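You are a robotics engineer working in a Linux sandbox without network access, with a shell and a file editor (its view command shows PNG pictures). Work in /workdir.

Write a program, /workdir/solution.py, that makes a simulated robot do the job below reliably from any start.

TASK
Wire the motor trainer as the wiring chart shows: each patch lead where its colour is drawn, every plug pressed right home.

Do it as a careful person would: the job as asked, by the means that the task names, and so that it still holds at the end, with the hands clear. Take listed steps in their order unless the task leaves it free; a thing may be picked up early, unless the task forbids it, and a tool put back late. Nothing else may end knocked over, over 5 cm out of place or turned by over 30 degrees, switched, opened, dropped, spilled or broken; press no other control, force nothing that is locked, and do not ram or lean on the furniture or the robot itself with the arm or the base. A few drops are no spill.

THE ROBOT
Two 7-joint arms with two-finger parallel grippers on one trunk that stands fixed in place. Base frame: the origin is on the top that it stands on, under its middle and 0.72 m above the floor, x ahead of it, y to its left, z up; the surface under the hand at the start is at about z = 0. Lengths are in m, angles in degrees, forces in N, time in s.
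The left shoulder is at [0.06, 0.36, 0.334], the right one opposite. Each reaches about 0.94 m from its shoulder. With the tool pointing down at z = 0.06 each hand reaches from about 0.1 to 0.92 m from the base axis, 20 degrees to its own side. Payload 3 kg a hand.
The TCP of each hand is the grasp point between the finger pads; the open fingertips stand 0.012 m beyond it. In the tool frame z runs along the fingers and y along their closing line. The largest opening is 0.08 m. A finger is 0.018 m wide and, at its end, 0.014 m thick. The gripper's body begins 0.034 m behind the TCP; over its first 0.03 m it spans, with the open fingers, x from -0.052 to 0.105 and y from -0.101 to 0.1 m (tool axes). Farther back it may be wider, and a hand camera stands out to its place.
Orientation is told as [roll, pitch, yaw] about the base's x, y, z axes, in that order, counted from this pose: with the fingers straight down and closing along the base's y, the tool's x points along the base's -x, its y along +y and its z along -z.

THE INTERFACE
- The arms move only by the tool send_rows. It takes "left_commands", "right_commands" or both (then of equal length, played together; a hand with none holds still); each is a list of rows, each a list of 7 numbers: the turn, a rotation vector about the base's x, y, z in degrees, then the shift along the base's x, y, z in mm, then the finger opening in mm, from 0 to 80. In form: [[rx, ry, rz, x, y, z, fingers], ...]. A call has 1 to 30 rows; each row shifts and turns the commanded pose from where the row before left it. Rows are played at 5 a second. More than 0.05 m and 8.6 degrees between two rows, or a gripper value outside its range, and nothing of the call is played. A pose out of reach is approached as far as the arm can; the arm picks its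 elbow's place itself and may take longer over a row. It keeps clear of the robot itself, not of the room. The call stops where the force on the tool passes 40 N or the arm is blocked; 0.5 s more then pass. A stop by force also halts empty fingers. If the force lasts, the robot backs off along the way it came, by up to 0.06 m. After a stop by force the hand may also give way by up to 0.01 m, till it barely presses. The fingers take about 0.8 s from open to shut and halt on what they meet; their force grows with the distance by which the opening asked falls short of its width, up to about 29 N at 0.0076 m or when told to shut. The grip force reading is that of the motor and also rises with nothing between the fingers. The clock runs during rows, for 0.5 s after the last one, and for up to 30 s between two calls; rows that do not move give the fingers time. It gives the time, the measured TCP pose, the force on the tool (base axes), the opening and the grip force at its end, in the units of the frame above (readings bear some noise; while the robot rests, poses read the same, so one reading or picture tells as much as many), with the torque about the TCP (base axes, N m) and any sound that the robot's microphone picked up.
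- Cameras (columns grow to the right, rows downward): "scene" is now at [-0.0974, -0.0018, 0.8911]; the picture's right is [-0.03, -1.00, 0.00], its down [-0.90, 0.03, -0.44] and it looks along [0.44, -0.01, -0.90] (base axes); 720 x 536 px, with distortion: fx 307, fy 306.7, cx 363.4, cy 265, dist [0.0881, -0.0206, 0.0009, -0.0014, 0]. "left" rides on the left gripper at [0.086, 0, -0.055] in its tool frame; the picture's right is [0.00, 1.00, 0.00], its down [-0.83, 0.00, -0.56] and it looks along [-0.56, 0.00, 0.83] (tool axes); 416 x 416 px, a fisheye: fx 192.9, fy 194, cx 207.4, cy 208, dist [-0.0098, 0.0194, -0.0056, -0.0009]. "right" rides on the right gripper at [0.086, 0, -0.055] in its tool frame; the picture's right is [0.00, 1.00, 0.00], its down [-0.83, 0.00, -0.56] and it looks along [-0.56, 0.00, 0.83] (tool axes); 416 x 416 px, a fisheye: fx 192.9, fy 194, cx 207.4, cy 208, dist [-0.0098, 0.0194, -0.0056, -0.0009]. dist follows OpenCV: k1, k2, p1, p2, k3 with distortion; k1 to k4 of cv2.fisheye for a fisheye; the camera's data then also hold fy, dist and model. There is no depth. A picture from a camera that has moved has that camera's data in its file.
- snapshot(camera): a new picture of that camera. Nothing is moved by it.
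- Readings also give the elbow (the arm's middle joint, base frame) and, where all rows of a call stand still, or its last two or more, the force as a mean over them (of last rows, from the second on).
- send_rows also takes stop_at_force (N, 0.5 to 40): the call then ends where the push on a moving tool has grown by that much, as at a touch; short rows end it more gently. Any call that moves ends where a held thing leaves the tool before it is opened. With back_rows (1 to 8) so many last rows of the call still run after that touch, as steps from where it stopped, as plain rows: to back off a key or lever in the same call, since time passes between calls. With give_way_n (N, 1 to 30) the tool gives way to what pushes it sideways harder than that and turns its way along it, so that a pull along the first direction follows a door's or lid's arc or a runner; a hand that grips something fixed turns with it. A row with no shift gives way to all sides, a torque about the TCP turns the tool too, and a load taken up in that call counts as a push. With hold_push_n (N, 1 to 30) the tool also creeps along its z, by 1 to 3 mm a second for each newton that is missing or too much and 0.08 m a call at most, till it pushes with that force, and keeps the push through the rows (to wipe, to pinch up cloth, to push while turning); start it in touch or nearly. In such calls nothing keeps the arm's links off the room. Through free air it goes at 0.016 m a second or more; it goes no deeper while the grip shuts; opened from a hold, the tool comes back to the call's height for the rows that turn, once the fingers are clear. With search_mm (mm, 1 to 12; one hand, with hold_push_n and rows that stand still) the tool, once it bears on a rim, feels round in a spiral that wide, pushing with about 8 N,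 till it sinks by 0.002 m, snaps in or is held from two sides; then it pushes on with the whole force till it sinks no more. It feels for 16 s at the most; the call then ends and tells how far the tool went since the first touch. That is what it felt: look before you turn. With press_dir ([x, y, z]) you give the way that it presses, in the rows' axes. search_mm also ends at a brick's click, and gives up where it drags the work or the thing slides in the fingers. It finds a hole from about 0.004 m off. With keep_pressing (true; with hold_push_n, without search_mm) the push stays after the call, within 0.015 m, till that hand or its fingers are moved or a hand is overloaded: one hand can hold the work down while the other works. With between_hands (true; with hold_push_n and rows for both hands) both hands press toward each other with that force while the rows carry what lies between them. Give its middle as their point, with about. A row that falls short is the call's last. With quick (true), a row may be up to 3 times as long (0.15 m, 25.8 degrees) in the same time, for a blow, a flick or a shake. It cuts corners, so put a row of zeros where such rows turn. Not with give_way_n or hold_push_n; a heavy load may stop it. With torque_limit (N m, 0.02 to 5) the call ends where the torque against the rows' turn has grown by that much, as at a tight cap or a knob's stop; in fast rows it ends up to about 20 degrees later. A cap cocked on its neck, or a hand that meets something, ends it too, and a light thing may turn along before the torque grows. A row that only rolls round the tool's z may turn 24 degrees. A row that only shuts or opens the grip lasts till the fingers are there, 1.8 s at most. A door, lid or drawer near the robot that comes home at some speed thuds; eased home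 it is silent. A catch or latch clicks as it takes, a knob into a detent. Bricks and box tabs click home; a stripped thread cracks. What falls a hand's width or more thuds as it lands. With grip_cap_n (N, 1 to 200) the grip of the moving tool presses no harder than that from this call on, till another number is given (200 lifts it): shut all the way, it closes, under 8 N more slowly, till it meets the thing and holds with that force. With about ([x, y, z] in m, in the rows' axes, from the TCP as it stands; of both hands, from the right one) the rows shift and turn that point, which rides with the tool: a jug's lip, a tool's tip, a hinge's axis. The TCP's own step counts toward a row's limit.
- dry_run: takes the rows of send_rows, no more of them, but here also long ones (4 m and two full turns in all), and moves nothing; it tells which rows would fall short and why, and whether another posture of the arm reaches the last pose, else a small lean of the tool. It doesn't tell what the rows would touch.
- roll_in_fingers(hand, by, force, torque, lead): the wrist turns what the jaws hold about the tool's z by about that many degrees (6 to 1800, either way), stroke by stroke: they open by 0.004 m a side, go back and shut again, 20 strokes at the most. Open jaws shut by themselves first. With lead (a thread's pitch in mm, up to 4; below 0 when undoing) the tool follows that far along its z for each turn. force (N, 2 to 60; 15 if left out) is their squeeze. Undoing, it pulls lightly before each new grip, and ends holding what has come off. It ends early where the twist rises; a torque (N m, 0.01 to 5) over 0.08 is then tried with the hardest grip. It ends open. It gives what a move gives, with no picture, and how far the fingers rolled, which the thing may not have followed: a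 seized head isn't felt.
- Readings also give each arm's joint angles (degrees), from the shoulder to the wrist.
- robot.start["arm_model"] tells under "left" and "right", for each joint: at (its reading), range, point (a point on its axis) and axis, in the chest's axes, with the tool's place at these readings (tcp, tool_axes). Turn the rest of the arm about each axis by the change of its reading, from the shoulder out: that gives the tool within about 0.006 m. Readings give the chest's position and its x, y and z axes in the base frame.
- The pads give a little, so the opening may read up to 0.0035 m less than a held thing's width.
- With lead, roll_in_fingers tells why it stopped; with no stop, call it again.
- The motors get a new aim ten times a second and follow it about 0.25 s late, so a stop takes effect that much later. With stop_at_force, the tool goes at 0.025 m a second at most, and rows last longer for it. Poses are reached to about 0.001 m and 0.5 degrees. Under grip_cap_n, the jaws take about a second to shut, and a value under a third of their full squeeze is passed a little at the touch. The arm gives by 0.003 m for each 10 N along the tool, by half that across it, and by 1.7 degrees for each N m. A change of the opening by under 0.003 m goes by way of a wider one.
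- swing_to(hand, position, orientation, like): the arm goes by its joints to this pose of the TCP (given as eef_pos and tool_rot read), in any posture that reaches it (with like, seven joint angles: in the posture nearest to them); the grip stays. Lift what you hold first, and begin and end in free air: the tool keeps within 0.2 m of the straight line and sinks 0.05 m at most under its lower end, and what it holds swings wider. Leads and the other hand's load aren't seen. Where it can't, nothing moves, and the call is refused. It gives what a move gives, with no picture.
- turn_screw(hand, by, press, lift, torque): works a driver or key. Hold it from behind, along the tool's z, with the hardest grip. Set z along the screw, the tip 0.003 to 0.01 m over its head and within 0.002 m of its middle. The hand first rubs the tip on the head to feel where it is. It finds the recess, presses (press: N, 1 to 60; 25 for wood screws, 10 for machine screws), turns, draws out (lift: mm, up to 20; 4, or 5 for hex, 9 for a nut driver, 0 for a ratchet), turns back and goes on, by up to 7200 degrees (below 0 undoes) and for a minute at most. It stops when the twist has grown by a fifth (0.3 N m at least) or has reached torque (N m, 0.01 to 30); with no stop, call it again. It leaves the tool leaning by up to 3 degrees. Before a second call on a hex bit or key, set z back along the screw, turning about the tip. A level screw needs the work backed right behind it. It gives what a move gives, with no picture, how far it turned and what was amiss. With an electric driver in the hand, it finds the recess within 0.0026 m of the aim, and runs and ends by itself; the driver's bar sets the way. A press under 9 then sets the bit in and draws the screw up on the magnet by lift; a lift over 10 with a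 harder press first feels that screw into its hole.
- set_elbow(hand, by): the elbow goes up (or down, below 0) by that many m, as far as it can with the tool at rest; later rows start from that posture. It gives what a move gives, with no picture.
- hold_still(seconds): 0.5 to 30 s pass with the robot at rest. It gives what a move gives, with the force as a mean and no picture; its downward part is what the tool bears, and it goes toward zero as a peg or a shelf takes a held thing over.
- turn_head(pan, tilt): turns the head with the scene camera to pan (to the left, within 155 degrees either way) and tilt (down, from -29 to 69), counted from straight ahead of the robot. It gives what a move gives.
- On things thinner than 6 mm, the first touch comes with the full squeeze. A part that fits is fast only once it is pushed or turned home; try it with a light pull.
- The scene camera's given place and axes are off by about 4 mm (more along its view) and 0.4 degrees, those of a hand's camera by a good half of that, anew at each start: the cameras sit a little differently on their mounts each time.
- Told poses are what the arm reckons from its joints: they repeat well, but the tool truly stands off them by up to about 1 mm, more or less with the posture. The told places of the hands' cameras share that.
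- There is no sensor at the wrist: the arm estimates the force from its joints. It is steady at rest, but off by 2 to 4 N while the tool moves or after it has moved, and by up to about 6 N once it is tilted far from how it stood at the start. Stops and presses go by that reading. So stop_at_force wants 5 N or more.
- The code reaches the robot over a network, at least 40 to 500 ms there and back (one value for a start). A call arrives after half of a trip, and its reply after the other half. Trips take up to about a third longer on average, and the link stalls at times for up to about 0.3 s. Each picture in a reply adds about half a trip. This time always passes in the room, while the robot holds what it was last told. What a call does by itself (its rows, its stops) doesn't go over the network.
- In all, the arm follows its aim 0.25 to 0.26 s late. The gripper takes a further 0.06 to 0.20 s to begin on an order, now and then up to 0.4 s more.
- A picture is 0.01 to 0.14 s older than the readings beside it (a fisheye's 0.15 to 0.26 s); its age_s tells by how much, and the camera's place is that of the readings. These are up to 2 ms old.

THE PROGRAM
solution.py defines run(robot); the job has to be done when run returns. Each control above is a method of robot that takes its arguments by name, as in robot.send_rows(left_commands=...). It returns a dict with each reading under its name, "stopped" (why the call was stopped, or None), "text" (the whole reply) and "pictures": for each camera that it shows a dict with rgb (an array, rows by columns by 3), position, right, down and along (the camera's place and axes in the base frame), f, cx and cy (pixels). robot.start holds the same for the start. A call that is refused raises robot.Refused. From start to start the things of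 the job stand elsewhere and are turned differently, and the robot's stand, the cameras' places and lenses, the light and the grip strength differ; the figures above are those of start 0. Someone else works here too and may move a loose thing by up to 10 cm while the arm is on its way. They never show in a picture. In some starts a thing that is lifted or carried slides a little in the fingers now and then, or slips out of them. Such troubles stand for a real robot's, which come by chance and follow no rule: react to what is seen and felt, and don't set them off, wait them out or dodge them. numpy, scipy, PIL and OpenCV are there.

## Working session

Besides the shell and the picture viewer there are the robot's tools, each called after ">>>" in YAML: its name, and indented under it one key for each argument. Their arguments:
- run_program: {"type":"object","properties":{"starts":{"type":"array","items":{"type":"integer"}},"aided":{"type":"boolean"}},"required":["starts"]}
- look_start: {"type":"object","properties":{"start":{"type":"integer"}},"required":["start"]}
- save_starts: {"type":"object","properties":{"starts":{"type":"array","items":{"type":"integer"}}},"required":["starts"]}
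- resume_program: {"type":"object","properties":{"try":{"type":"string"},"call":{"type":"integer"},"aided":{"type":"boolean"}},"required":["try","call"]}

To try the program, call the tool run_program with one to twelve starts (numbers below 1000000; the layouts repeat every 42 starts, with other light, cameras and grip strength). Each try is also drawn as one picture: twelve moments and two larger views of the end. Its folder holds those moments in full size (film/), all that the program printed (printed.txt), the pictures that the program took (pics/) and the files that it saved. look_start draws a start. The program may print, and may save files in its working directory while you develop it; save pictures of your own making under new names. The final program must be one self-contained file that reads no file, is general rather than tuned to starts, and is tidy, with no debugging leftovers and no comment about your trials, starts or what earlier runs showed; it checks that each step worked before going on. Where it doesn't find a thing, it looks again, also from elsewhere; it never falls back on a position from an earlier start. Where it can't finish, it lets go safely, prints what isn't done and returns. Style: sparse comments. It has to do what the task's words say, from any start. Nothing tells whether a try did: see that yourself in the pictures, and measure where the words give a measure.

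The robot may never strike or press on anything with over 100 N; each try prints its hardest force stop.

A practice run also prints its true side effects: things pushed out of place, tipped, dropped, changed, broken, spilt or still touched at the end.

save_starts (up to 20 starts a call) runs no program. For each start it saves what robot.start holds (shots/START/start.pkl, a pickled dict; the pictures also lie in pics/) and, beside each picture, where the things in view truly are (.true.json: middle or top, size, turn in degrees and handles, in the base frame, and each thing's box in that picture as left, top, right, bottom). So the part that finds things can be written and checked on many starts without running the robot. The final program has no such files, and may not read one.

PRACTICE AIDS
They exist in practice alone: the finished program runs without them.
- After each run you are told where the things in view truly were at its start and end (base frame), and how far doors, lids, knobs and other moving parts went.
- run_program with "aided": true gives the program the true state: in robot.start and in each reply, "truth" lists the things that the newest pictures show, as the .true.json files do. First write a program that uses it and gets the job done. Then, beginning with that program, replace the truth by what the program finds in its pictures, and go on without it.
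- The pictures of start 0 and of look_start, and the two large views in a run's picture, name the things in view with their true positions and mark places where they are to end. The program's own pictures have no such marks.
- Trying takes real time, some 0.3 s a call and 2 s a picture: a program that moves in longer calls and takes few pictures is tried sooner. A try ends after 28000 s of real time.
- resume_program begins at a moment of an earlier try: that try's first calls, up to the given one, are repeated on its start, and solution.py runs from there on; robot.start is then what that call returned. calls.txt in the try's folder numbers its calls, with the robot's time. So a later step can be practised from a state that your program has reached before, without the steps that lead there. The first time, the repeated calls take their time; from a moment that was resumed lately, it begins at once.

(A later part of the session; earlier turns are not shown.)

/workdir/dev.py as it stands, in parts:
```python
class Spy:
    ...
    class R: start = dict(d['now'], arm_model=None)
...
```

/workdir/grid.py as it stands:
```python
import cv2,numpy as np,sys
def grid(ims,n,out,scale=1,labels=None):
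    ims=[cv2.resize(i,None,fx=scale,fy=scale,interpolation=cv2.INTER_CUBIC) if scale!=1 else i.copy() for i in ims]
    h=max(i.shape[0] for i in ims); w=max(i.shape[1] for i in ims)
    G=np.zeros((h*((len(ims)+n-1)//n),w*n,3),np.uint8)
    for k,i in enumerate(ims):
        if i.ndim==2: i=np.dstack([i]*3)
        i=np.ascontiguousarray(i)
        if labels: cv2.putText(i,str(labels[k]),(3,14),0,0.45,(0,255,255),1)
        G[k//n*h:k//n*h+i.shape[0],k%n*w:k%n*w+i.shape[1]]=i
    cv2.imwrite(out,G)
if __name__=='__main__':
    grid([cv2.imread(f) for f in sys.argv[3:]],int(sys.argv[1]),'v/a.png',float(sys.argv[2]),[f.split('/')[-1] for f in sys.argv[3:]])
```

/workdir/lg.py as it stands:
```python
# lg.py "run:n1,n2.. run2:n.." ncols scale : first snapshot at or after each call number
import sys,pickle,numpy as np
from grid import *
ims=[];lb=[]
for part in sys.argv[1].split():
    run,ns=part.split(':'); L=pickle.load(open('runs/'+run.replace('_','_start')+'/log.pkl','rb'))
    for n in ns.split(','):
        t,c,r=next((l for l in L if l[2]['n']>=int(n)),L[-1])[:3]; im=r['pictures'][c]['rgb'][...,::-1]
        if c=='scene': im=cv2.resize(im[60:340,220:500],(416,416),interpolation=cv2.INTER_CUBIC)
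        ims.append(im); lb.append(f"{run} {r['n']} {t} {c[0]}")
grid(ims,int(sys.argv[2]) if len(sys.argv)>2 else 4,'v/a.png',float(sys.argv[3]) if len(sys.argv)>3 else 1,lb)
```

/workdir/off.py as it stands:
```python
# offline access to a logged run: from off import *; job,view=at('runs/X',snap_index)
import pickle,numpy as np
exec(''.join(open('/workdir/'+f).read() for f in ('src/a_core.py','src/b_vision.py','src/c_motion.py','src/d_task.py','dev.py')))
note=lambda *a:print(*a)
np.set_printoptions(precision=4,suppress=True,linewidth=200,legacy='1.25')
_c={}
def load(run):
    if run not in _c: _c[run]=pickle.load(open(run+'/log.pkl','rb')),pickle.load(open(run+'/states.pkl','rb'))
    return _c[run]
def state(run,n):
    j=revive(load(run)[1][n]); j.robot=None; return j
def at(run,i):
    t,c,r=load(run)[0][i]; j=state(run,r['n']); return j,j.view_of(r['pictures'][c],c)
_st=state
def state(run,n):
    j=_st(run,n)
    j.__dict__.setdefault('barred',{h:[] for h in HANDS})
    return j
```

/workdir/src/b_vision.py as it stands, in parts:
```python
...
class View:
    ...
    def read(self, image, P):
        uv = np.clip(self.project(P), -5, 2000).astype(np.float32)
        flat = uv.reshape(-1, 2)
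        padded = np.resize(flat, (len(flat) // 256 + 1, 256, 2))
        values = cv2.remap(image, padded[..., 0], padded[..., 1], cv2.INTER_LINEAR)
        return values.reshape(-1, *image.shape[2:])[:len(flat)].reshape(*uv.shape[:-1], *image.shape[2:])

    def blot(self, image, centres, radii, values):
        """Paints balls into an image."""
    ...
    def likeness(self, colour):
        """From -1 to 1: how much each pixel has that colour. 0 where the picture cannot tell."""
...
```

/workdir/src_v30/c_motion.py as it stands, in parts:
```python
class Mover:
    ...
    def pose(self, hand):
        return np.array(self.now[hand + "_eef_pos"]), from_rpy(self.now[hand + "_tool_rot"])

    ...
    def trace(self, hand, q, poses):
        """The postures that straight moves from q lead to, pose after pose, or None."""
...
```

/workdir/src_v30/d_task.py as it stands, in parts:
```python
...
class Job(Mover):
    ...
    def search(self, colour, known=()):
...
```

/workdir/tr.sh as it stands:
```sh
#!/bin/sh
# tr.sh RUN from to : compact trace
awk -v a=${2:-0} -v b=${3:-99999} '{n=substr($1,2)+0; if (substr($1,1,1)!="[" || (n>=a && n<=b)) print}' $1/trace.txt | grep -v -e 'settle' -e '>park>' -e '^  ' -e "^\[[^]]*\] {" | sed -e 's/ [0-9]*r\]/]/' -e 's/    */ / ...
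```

View /workdir/v/a.png

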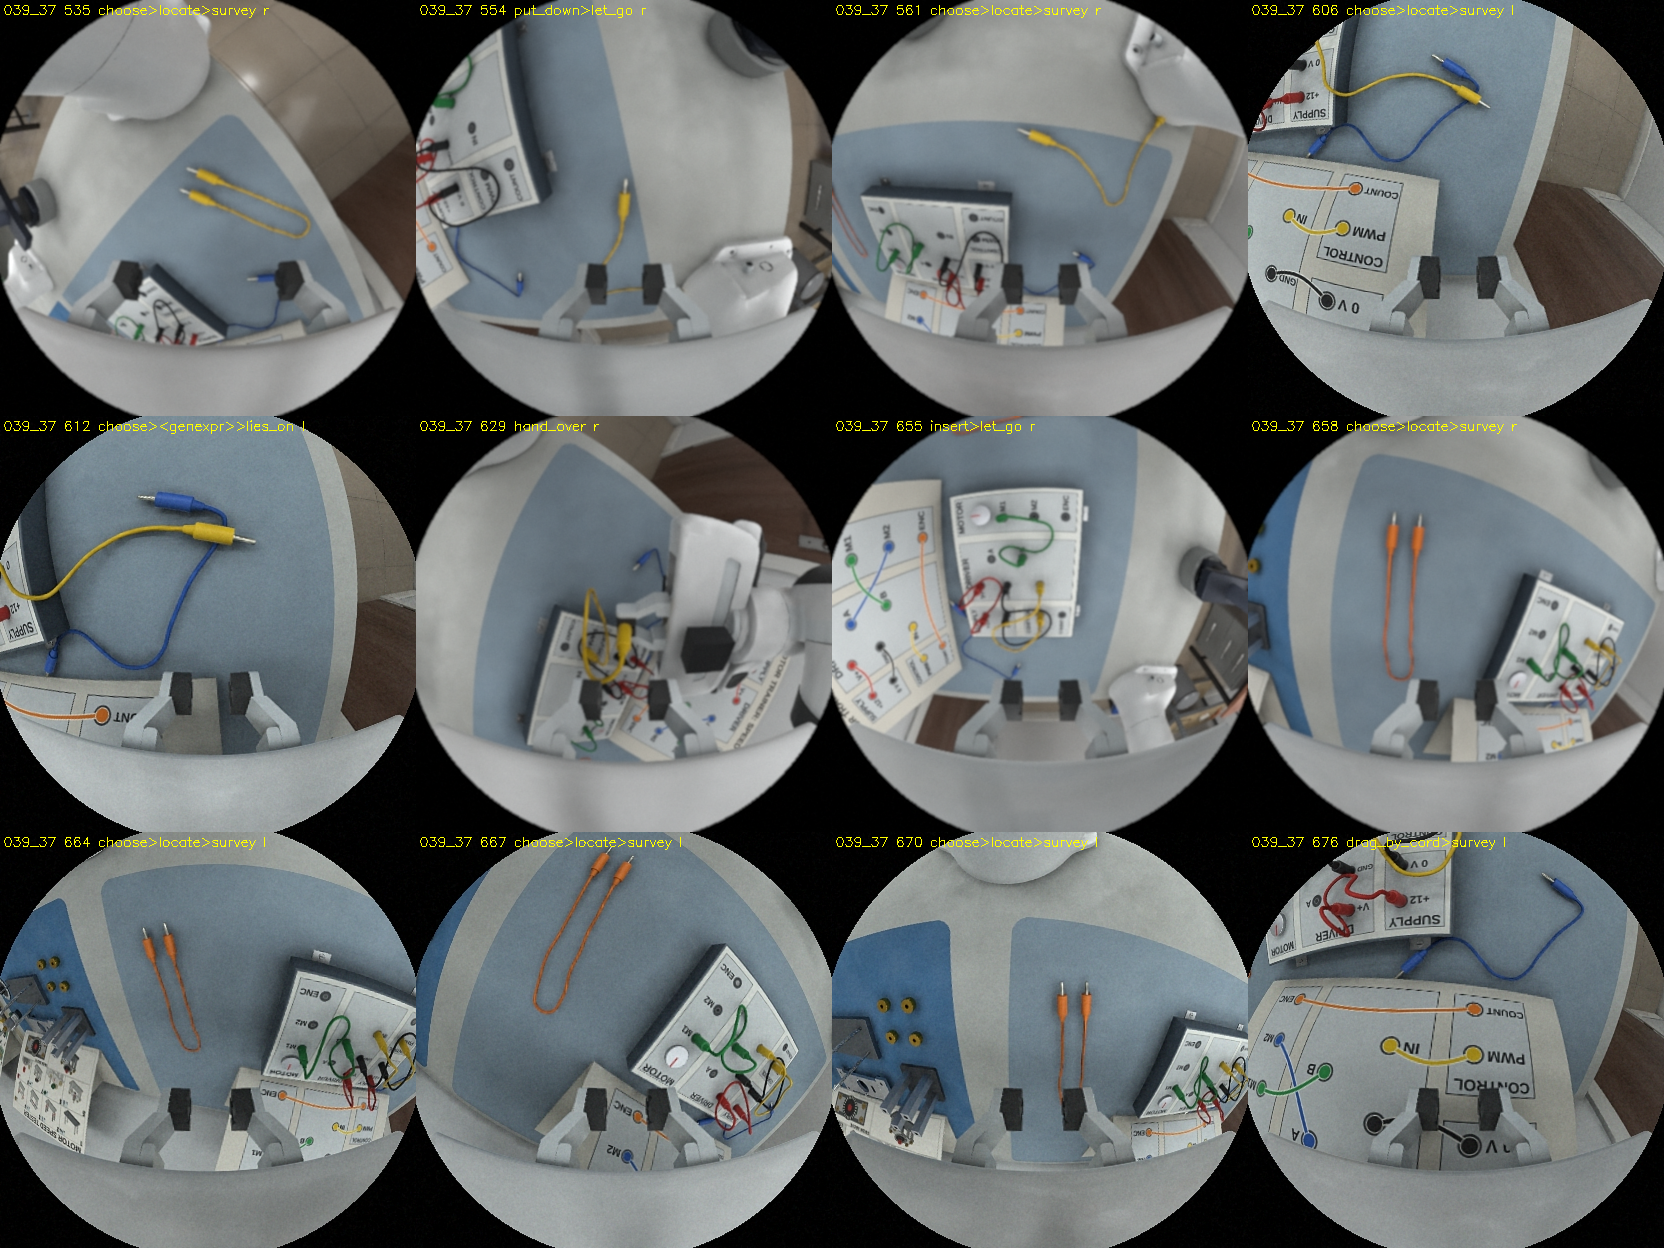

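```bash
cd /workdir; sh tr.sh runs/039_start37 655 712 190
```

```text
[655 1220s] snap 91 right insert>let_go
[656 1222s] choose>locate>survey>swing r [0.3427, -0.2139, 0.1674] [10, 11, 18] F [0.0, 0.7, 0.1] gap 0.0199 
[658 1223s] snap 92 right choose>locate>survey
[661 1232s] choose>locate>survey>swing l [0.6401, 0.2855, 0.379] [2, -21, 28] F [-1.2, 1.1, -1.4] gap 0.0216 
[662 1234s] choose>locate>survey>swing l [0.2828, -0.1656, 0.1875] [-12, -12, 2] F [0.3, 1.1, -0.9] gap 0.0216 
[664 1235s] snap 93 left choose>locate>survey
[665 1238s] choose>locate>survey>swing l [0.4265, -0.1511, 0.1658] [5, 12, 36] F [-2.6, 0.9, -0.4] gap 0.0216 
[667 1239s] snap 94 left choose>locate>survey
[668 1241s] choose>locate>survey>swing l [0.2698, -0.3108, 0.167] [0, 3, 5] F [-1.4, 0.0, -1.6] gap 0.0216 
[670 1242s] snap 95 left choose>locate>survey
[671 1247s] choose>locate>survey>swing l [0.5626, 0.0979, 0.1758] [-1, 11, -4] F [-2.2, 1.2, -0.1] gap 0.0216 
[673 1248s] snap 96 left choose>locate>survey
[673 1248s] ===== blue
[673 1248s] blue [(([0.4983, 0.0891, 0.0057]), ([ 0.5973, -0.802 ,  0.0047]), 0.7)]
[673 1248s] cost inf None
[674 1250s] drag_by_cord>survey>swing l [0.5423, 0.1553, 0.1646] [-1, 4, 1] F [-2.1, 0.4, -0.2] gap 0.0216 
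[676 1251s] snap 97 left drag_by_cord>survey
[677 1254s] drag_by_cord>survey>swing l [0.4978, 0.1085, 0.1835] [9, -2, -14] F [-0.7, -0.2, -0.2] gap 0.0216 
[678 1256s] drag_by_cord>survey>swing l [0.4488, 0.1003, 0.161] [17, -6, -28] F [-0.8, 1.5, 1.1] gap 0.0216 
[680 1256s] snap 98 left drag_by_cord>survey
[681 1260s] drag_by_cord>survey>swing l [0.474, 0.1421, 0.1948] [-3, -3, -8] F [-1.0, 0.1, -1.3] gap 0.0216 
[682 1261s] drag_by_cord>survey>swing l [0.4922, 0.2021, 0.1656] [-15, -4, 8] F [-1.2, -0.1, -0.7] gap 0.0216 
[684 1262s] snap 99 left drag_by_cord>survey
[685 1265s] drag_by_cord>go_above>swing l [0.4819, 0.2448, 0.0723] [0, 0, -31] F [-2.2, 1.3, -1.3] gap 0.0216 
[686 1266s] drag_by_cord>pick>line l [0.4821, 0.2442, 0.0351] [0, 0, -31] F [-1.0, 0.9, -0.5] gap 0.0216 
[687 1268s] drag_by_cord>pick>line l [0.4819, 0.2449, 0.013] [0, 0, -31] F [-1.0, 0.9, 0.1] gap 0.0216 
[688 1269s] drag_by_cord>pick>grip l [0.4819, 0.2449, 0.0131] [0, 0, -31] F [-1.0, 1.0, 0.2] gap 0.0022 
[689 1270s] drag_by_cord>pick>line l [0.4816, 0.2444, 0.0533] [0, 0, -31] F [-1.2, -0.2, -0.6] gap 0.0022 
[690 1272s] drag_by_cord>pick>rise>line l [0.4812, 0.2447, 0.1402] [0, 0, -31] F [-0.9, 0.0, -0.9] gap 0.0022 
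[691 1276s] drag_by_cord>put_down>swing l [0.461, 0.2952, 0.1401] [0, 0, 60] F [-0.4, -0.7, -1.0] gap 0.0022 
[692 1277s] drag_by_cord>put_down>line l [0.4613, 0.2949, 0.0316] [0, 0, 60] F [-1.1, 0.7, -1.0] gap 0.0022 
[693 1279s] drag_by_cord>put_down>line l [0.4615, 0.2949, 0.0165] [0, 0, 60] F [-2.2, 0.9, 0.0] gap 0.0022 
[694 1280s] drag_by_cord>put_down>let_go>grip l [0.4611, 0.295, 0.0159] [0, 0, 60] F [-1.9, 1.0, 0.4] gap 0.0202 
[695 1282s] drag_by_cord>put_down>let_go>ease>line l [0.461, 0.2955, 0.041] [0, 0, 60] F [-1.5, 0.1, -1.0] gap 0.0202 
[696 1286s] drag_by_cord>put_down>let_go>rise>ease>line l [0.4606, 0.2956, 0.1398] [0, 0, 60] F [-2.0, 0.7, -1.1] gap 0.0202 
[698 1287s] snap 100 left drag_by_cord>put_down>let_go
[699 1289s] choose>locate>survey>swing l [0.4766, 0.2531, 0.1808] [0, -1, 53] F [-0.4, 1.2, -2.4] gap 0.0202 
[700 1291s] choose>locate>survey>swing l [0.328, -0.2099, 0.1767] [-6, 4, 28] F [-0.2, 1.3, -1.6] gap 0.0202 
[702 1292s] snap 101 left choose>locate>survey
[706 1303s] choose>locate>survey>swing r [0.3329, -0.3716, 0.2573] [15, 3, 45] F [0.0, -0.5, 0.4] gap 0.0199 
[707 1305s] choose>locate>survey>swing r [0.3377, -0.2774, 0.1697] [18, 6, 63] F [-0.4, 0.3, 0.6] gap 0.0199 
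[709 1306s] snap 102 right choose>locate>survey
[709 1306s] ===== orange
[709 1306s] orange [(([ 0.254 , -0.2565,  0.0062]), ([-0.9899, -0.1326, -0.0497]), 0.73), (([ 0.2585, -0.2859,  0.0061]), ([-0.9889, -0.1359, -0.06  ]), 0.73)]
[709 1306s] cost 2.3312048319595844 ENC
[712 1313s] aim_at>go_above>grip l [0.2077, 0.8947, 0.4121] [-2, 4, 61] F [-1.3, 0.6, -1.1] gap 0.0151 
```

```bash
cd /workdir; sh tr.sh runs/039_start37 712 746 190; python3 lg.py "039_37:684,698,702,709,717,728,731,738" 4 1
```

```text
[712 1313s] aim_at>go_above>grip l [0.2077, 0.8947, 0.4121] [-2, 4, 61] F [-1.3, 0.6, -1.1] gap 0.0151 
[713 1316s] aim_at>go_above>swing l [0.4166, 0.2629, 0.2766] [7, -14, 23] F [-1.3, 0.3, -1.3] gap 0.0151 
[714 1319s] aim_at>go_above>swing l [0.3136, -0.1143, 0.1946] [2, -2, 11] F [-0.2, 1.5, -1.7] gap 0.0151 
[715 1320s] aim_at>go_above>swing l [0.2395, -0.2584, 0.0747] [0, 9, 8] F [-0.3, 1.6, -0.8] gap 0.0151 
[717 1321s] snap 103 left aim_at
[718 1324s] pick>line l [0.241, -0.2569, 0.0351] [0, 5, 7] F [-1.0, -0.1, 0.2] gap 0.0151 
[719 1325s] pick>line l [0.242, -0.2583, 0.026] [0, 5, 7] F [-0.7, 1.1, 2.4] gap 0.0151 the force on the tool changed by as much as was asked; the c
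[719 1325s] TROUBLE the fingers met something beside the orange plug
[720 1328s] recover>withdraw>ease>line l [0.2451, -0.2569, 0.0749] [0, 5, 7] F [-2.0, 0.1, -0.4] gap 0.0151 
[721 1338s] recover>withdraw>rise>ease>line l [0.2454, -0.2565, 0.2983] [0, 5, 7] F [-0.4, 0.4, -1.6] gap 0.0151 
[722 1339s] recover>withdraw>grip l [0.2454, -0.2564, 0.299] [0, 5, 7] F [-0.6, 0.5, -1.5] gap 0.079 
[725 1350s] choose>locate>survey>swing l [0.6428, 0.2706, 0.4538] [10, -18, 24] F [-1.9, -1.4, -1.5] gap 0.079 
[726 1353s] choose>locate>survey>swing l [0.3305, -0.2576, 0.1884] [-3, -3, 0] F [-1.2, 0.0, -0.9] gap 0.079 
[728 1355s] snap 104 left choose>locate>survey
[729 1357s] choose>locate>survey>swing l [0.3677, -0.1736, 0.1582] [-26, 9, 1] F [-1.6, 1.0, -0.7] gap 0.0787 
[731 1358s] snap 105 left choose>locate>survey
[735 1371s] choose><genexpr>>lies_on>swing r [0.4727, -0.3208, 0.3013] [-1, -1, -6] F [0.2, -0.1, 0.6] gap 0.0199 
[736 1373s] choose><genexpr>>lies_on>swing r [0.4998, -0.2549, 0.0816] [2, 4, 4] F [-0.4, -0.4, 0.6] gap 0.0199 
[738 1374s] snap 106 right choose><genexpr>>lies_on
[738 1374s] CROSS blue 0 orange 0
[738 1374s] ===== orange
[738 1374s] orange [(([ 0.2533, -0.2567,  0.0058]), ([-0.9892, -0.1465,  0.01  ]), 0.86), (([ 0.259 , -0.2917,  0.0058]), ([-0.979 , -0.204 , -0.0025]), 0.84)]
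[738 1374s] cost 2.523035493409062 ENC
[741 1382s] aim_at>go_above>grip l [0.2081, 0.8945, 0.4126] [-2, 4, 61] F [-1.4, 0.2, -1.3] gap 0.0221 heard: thud 
[742 1386s] aim_at>go_above>swing l [0.4163, 0.2256, 0.5361] [28, 13, -43] F [-1.4, -0.7, 0.6] gap 0.0221 
[743 1389s] aim_at>go_above>swing l [0.2459, -0.295, 0.0742] [0, 8, -168] F [-1.4, 0.2, -0.6] gap 0.0221 
[745 1390s] snap 107 left aim_at
[746 1392s] pick>line l [0.246, -0.2951, 0.0367] [0, 8, -168] F [-1.0, -0.4, 0.8] gap 0.0221 
```

View /workdir/v/a.png

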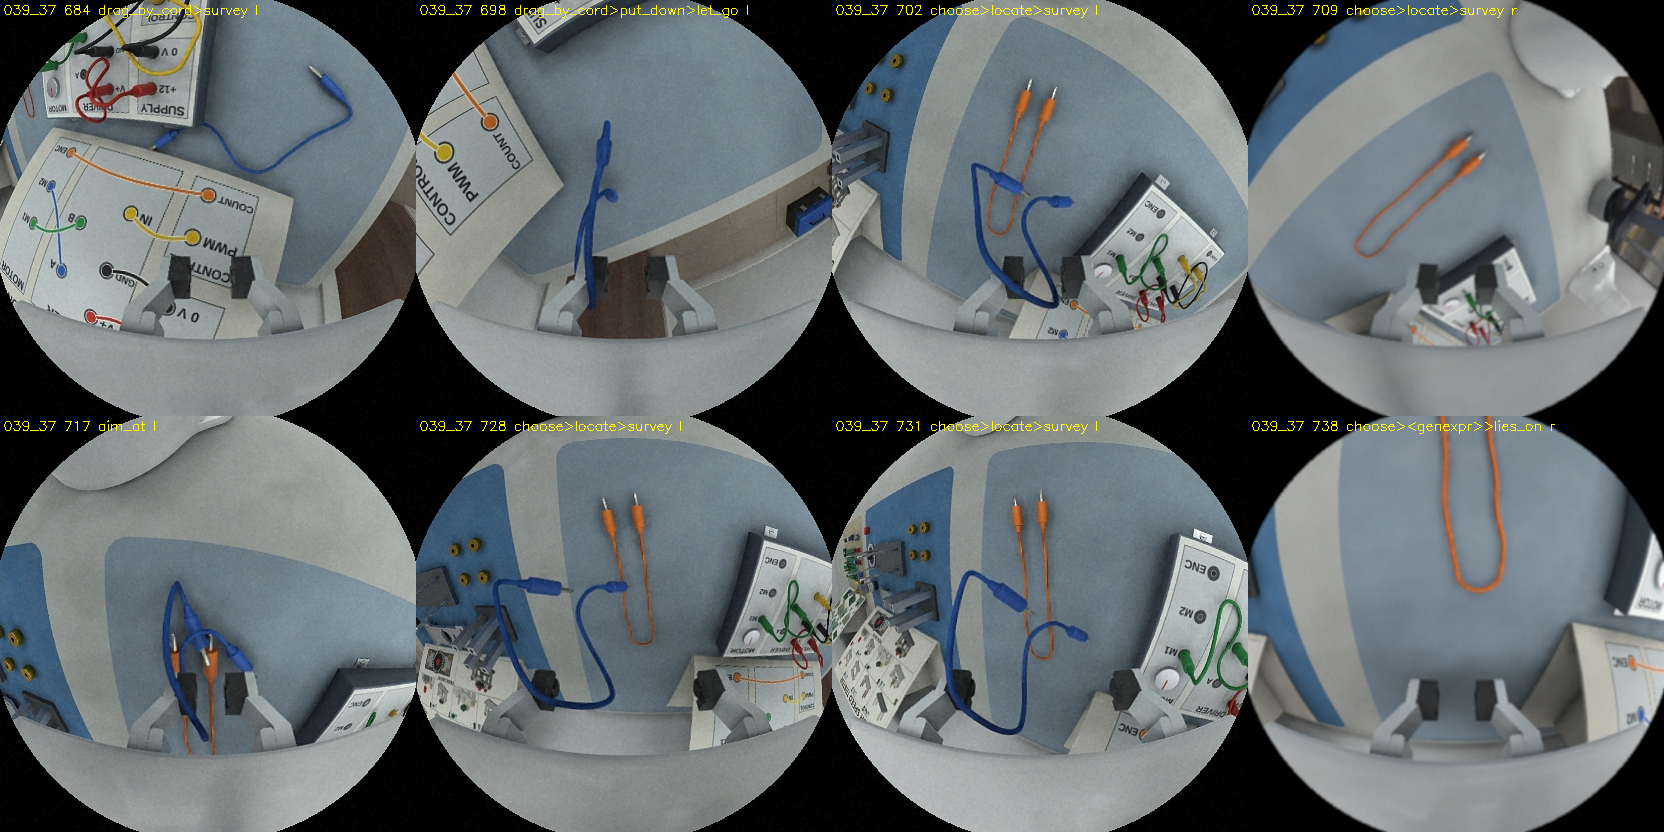

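```bash
cd /workdir; cat > t40.py <<'E'
from off import *
import glob,re,sys
from grid import grid
def hang(view,colour,p,R):
    like=(view.likeness(colour)>0).astype(np.uint8)
    disc=lambda n:cv2.getStructuringElement(cv2.MORPH_ELLIPSE,(n,n))
    thick=cv2.morphologyEx(like,cv2.MORPH_OPEN,disc(5))>cv2.dilate(cv2.morphologyEx(like,cv2.MORPH_OPEN,disc(15)),disc(5))
    near=np.zeros(like.shape,np.uint8)
    view.blot(near,(p-0.008*R[:,2])[None],0.036,1)
    return int((thick&(near>0)).sum()),thick&(near>0)
out=[]
for run in sorted(glob.glob('runs/0[23]*_start*')):
    try: L,S=load(run)
    except Exception: continue
    T=open(run+'/trace.txt').read().split('\n'); col=None; cols={}
    for l in T:
        if '=====' in l: col=l.split()[-1]
        m=re.search(r'\] snap (\d+)',l)
        if m: cols[int(m.group(1))]=col
    for i,(t,c,r) in enumerate(L):
        if t.endswith('put_down>let_go') and cols.get(i):
            try: j,v=at(run,i)
            except Exception as e: continue
            n,m=hang(v,cols[i],*j.pose(c))
            im=r['pictures'][c]['rgb'][...,::-1].copy(); 
            out.append((n,run[5:],r['n'],t,cols[i],im))
    _c.clear()
out.sort(key=lambda o:-o[0])
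pickle.dump(out,open('/tmp/hang.pkl','wb'))
print(len(out)); print([o[0] for o in out])
from collections import Counter
print(Counter(o[3] for o in out))
grid([o[5] for o in out[:16]],4,'v/a.png',1,[f'{o[0]} {o[1]} {o[2]} {o[4]}' for o in out[:16]])
E
time python3 t40.py 2>&1 | tail -8
```

```text
Traceback (most recent call last):
  File "/workdir/t40.py", line 27, in <module>
    _c.clear()
    ^^
NameError: name '_c' is not defined. Did you mean: 'c'?
real	0m0.881s
user	0m0.854s
sys	0m0.144s
```

View /workdir/v/a.png

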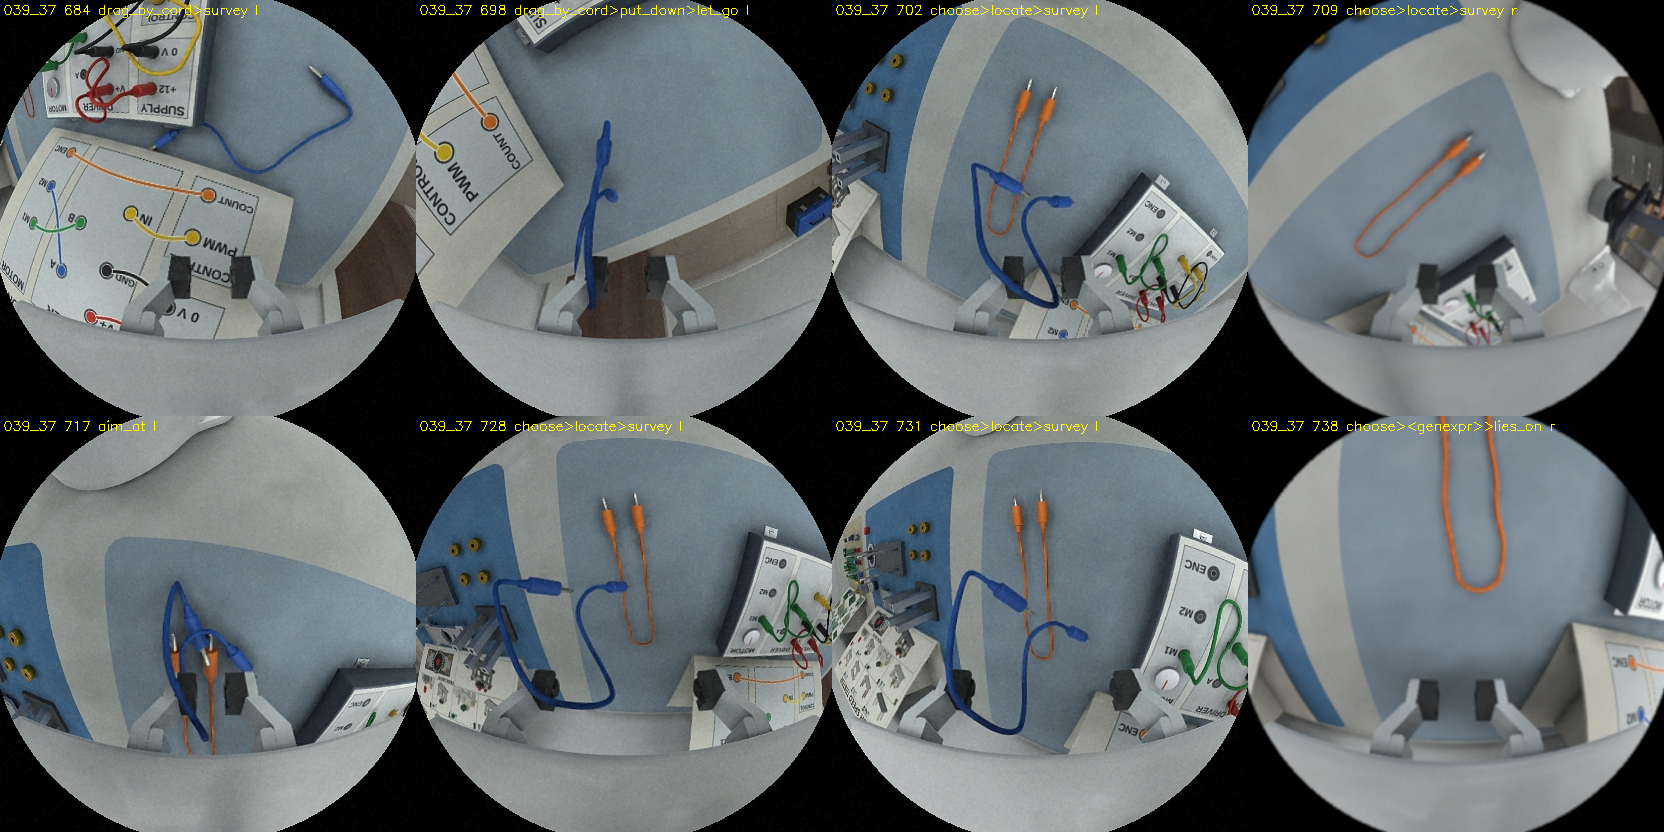

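```bash
cd /workdir; sed -i 's/^from off import \*/from off import *\nfrom off import _c/' t40.py; time python3 t40.py 2>&1 | tail -8
```

```text
180
[1405, 1125, 950, 825, 768, 710, 666, 662, 641, 639, 624, 617, 612, 568, 521, 472, 455, 448, 439, 431, 423, 422, 406, 402, 397, 395, 371, 369, 355, 345, 332, 327, 318, 309, 297, 296, 296, 290, 272, 266, 254, 253, 253, 253, 252, 245, 238, 235, 230, 227, 227, 226, 225, 208, 206, 205, 193, 192, 190, 189, 177, 171, 170, 166, 166, 156, 147, 146, 138, 135, 134, 134, 127, 125, 122, 121, 119, 118, 118, 116, 113, 111, 106, 102, 90, 90, 82, 82, 80, 78, 77, 74, 74, 73, 72, 71, 70, 65, 65, 63, 63, 57, 56, 54, 50, 45, 45, 45, 37, 32, 17, 11, 8, 2, 1, 0, 0, 0, 0, 0, 0, 0, 0, 0, 0, 0, 0, 0, 0, 0, 0, 0, 0, 0, 0, 0, 0, 0, 0, 0, 0, 0, 0, 0, 0, 0, 0, 0, 0, 0, 0, 0, 0, 0, 0, 0, 0, 0, 0, 0, 0, 0, 0, 0, 0, 0, 0, 0, 0, 0, 0, 0, 0, 0, 0, 0, 0, 0, 0, 0]
Counter({'put_down>let_go': 97, 'recover>put_down>let_go': 57, 'drag_by_cord>put_down>let_go': 21, 'attempt>put_down>let_go': 4, 'attempt>recover>put_down>let_go': 1})
real	0m30.778s
user	0m27.650s
sys	0m2.503s
```

View /workdir/v/a.png

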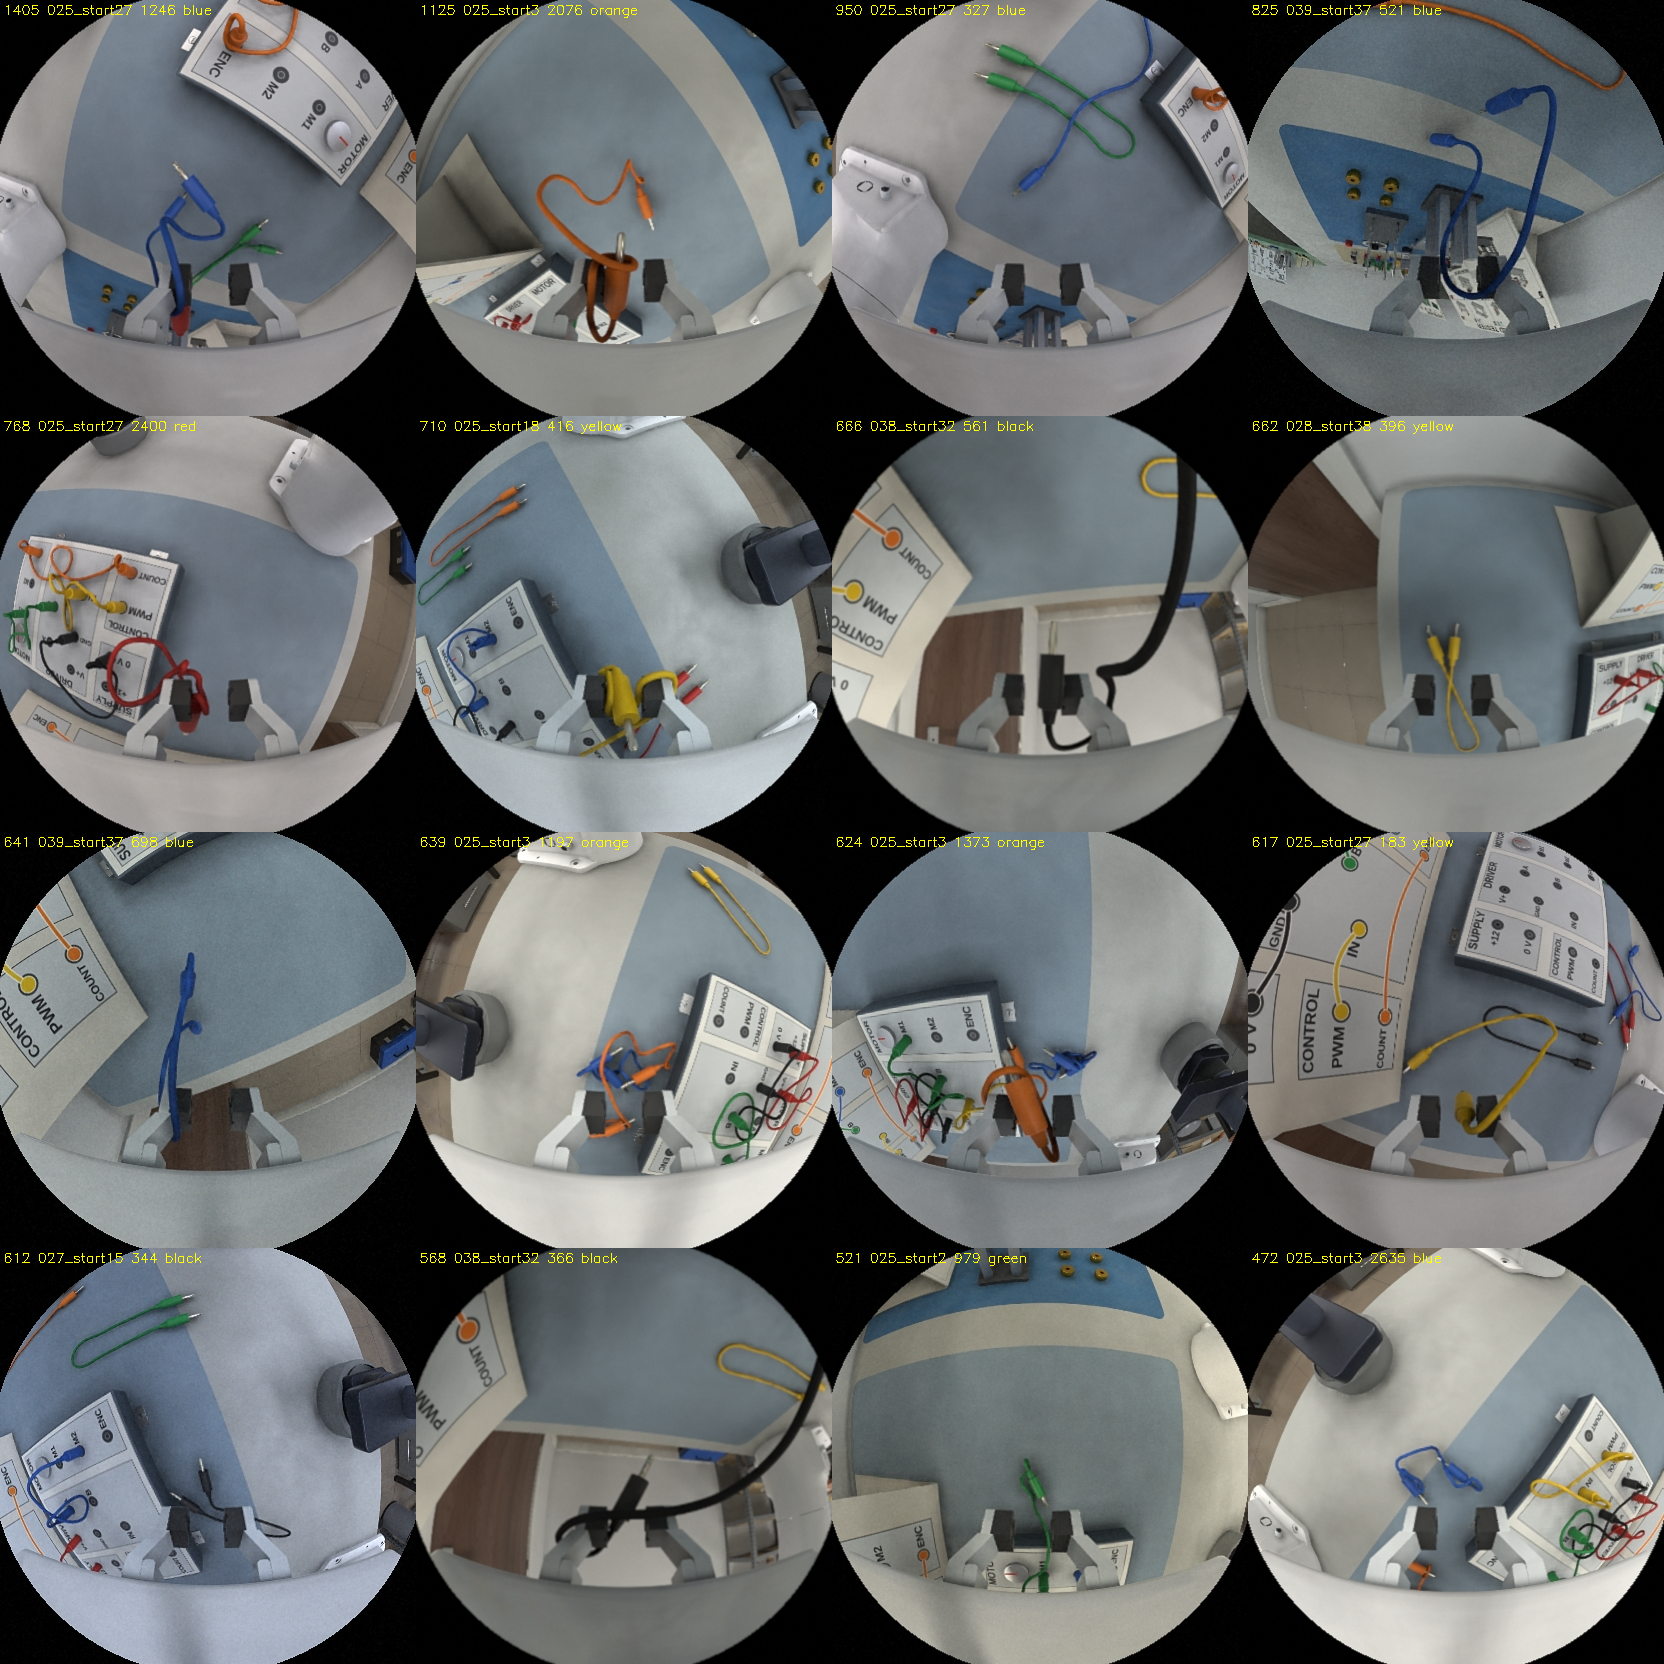

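```bash
cd /workdir; python3 - <<'E'
import pickle,cv2
from grid import grid
out=pickle.load(open('/tmp/hang.pkl','rb'))
for o in out[:16]: print(o[:5])
o2=[o for o in out[16:] if o[3]!='put_down>let_go'][:36]
grid([o[5][100:380,68:348] for o in o2],6,'v/a.png',1,[f'{o[0]} {o[1][:3]}_{o[1][9:]} {o[2]} {o[4]} {o[3][:4]}' for o in o2])
o2=[o for o in out[16:] if o[3]=='put_down>let_go'][:36]
grid([o[5][100:380,68:348] for o in o2],6,'v/b.png',1,[f'{o[0]} {o[1][:3]}_{o[1][9:]} {o[2]} {o[4]} {o[3][:4]}' for o in o2])
E
```

```text
(1405, '025_start27', 1246, 'drag_by_cord>put_down>let_go', 'blue')
(1125, '025_start3', 2076, 'put_down>let_go', 'orange')
(950, '025_start27', 327, 'put_down>let_go', 'blue')
(825, '039_start37', 521, 'recover>put_down>let_go', 'blue')
(768, '025_start27', 2400, 'recover>put_down>let_go', 'red')
(710, '025_start18', 416, 'recover>put_down>let_go', 'yellow')
(666, '038_start32', 561, 'recover>put_down>let_go', 'black')
(662, '028_start38', 396, 'put_down>let_go', 'yellow')
(641, '039_start37', 698, 'drag_by_cord>put_down>let_go', 'blue')
(639, '025_start3', 1197, 'recover>put_down>let_go', 'orange')
(624, '025_start3', 1373, 'put_down>let_go', 'orange')
(617, '025_start27', 183, 'recover>put_down>let_go', 'yellow')
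(612, '027_start15', 344, 'recover>put_down>let_go', 'black')
(568, '038_start32', 366, 'recover>put_down>let_go', 'black')
(521, '025_start2', 979, 'recover>put_down>let_go', 'green')
(472, '025_start3', 2635, 'recover>put_down>let_go', 'blue')
```

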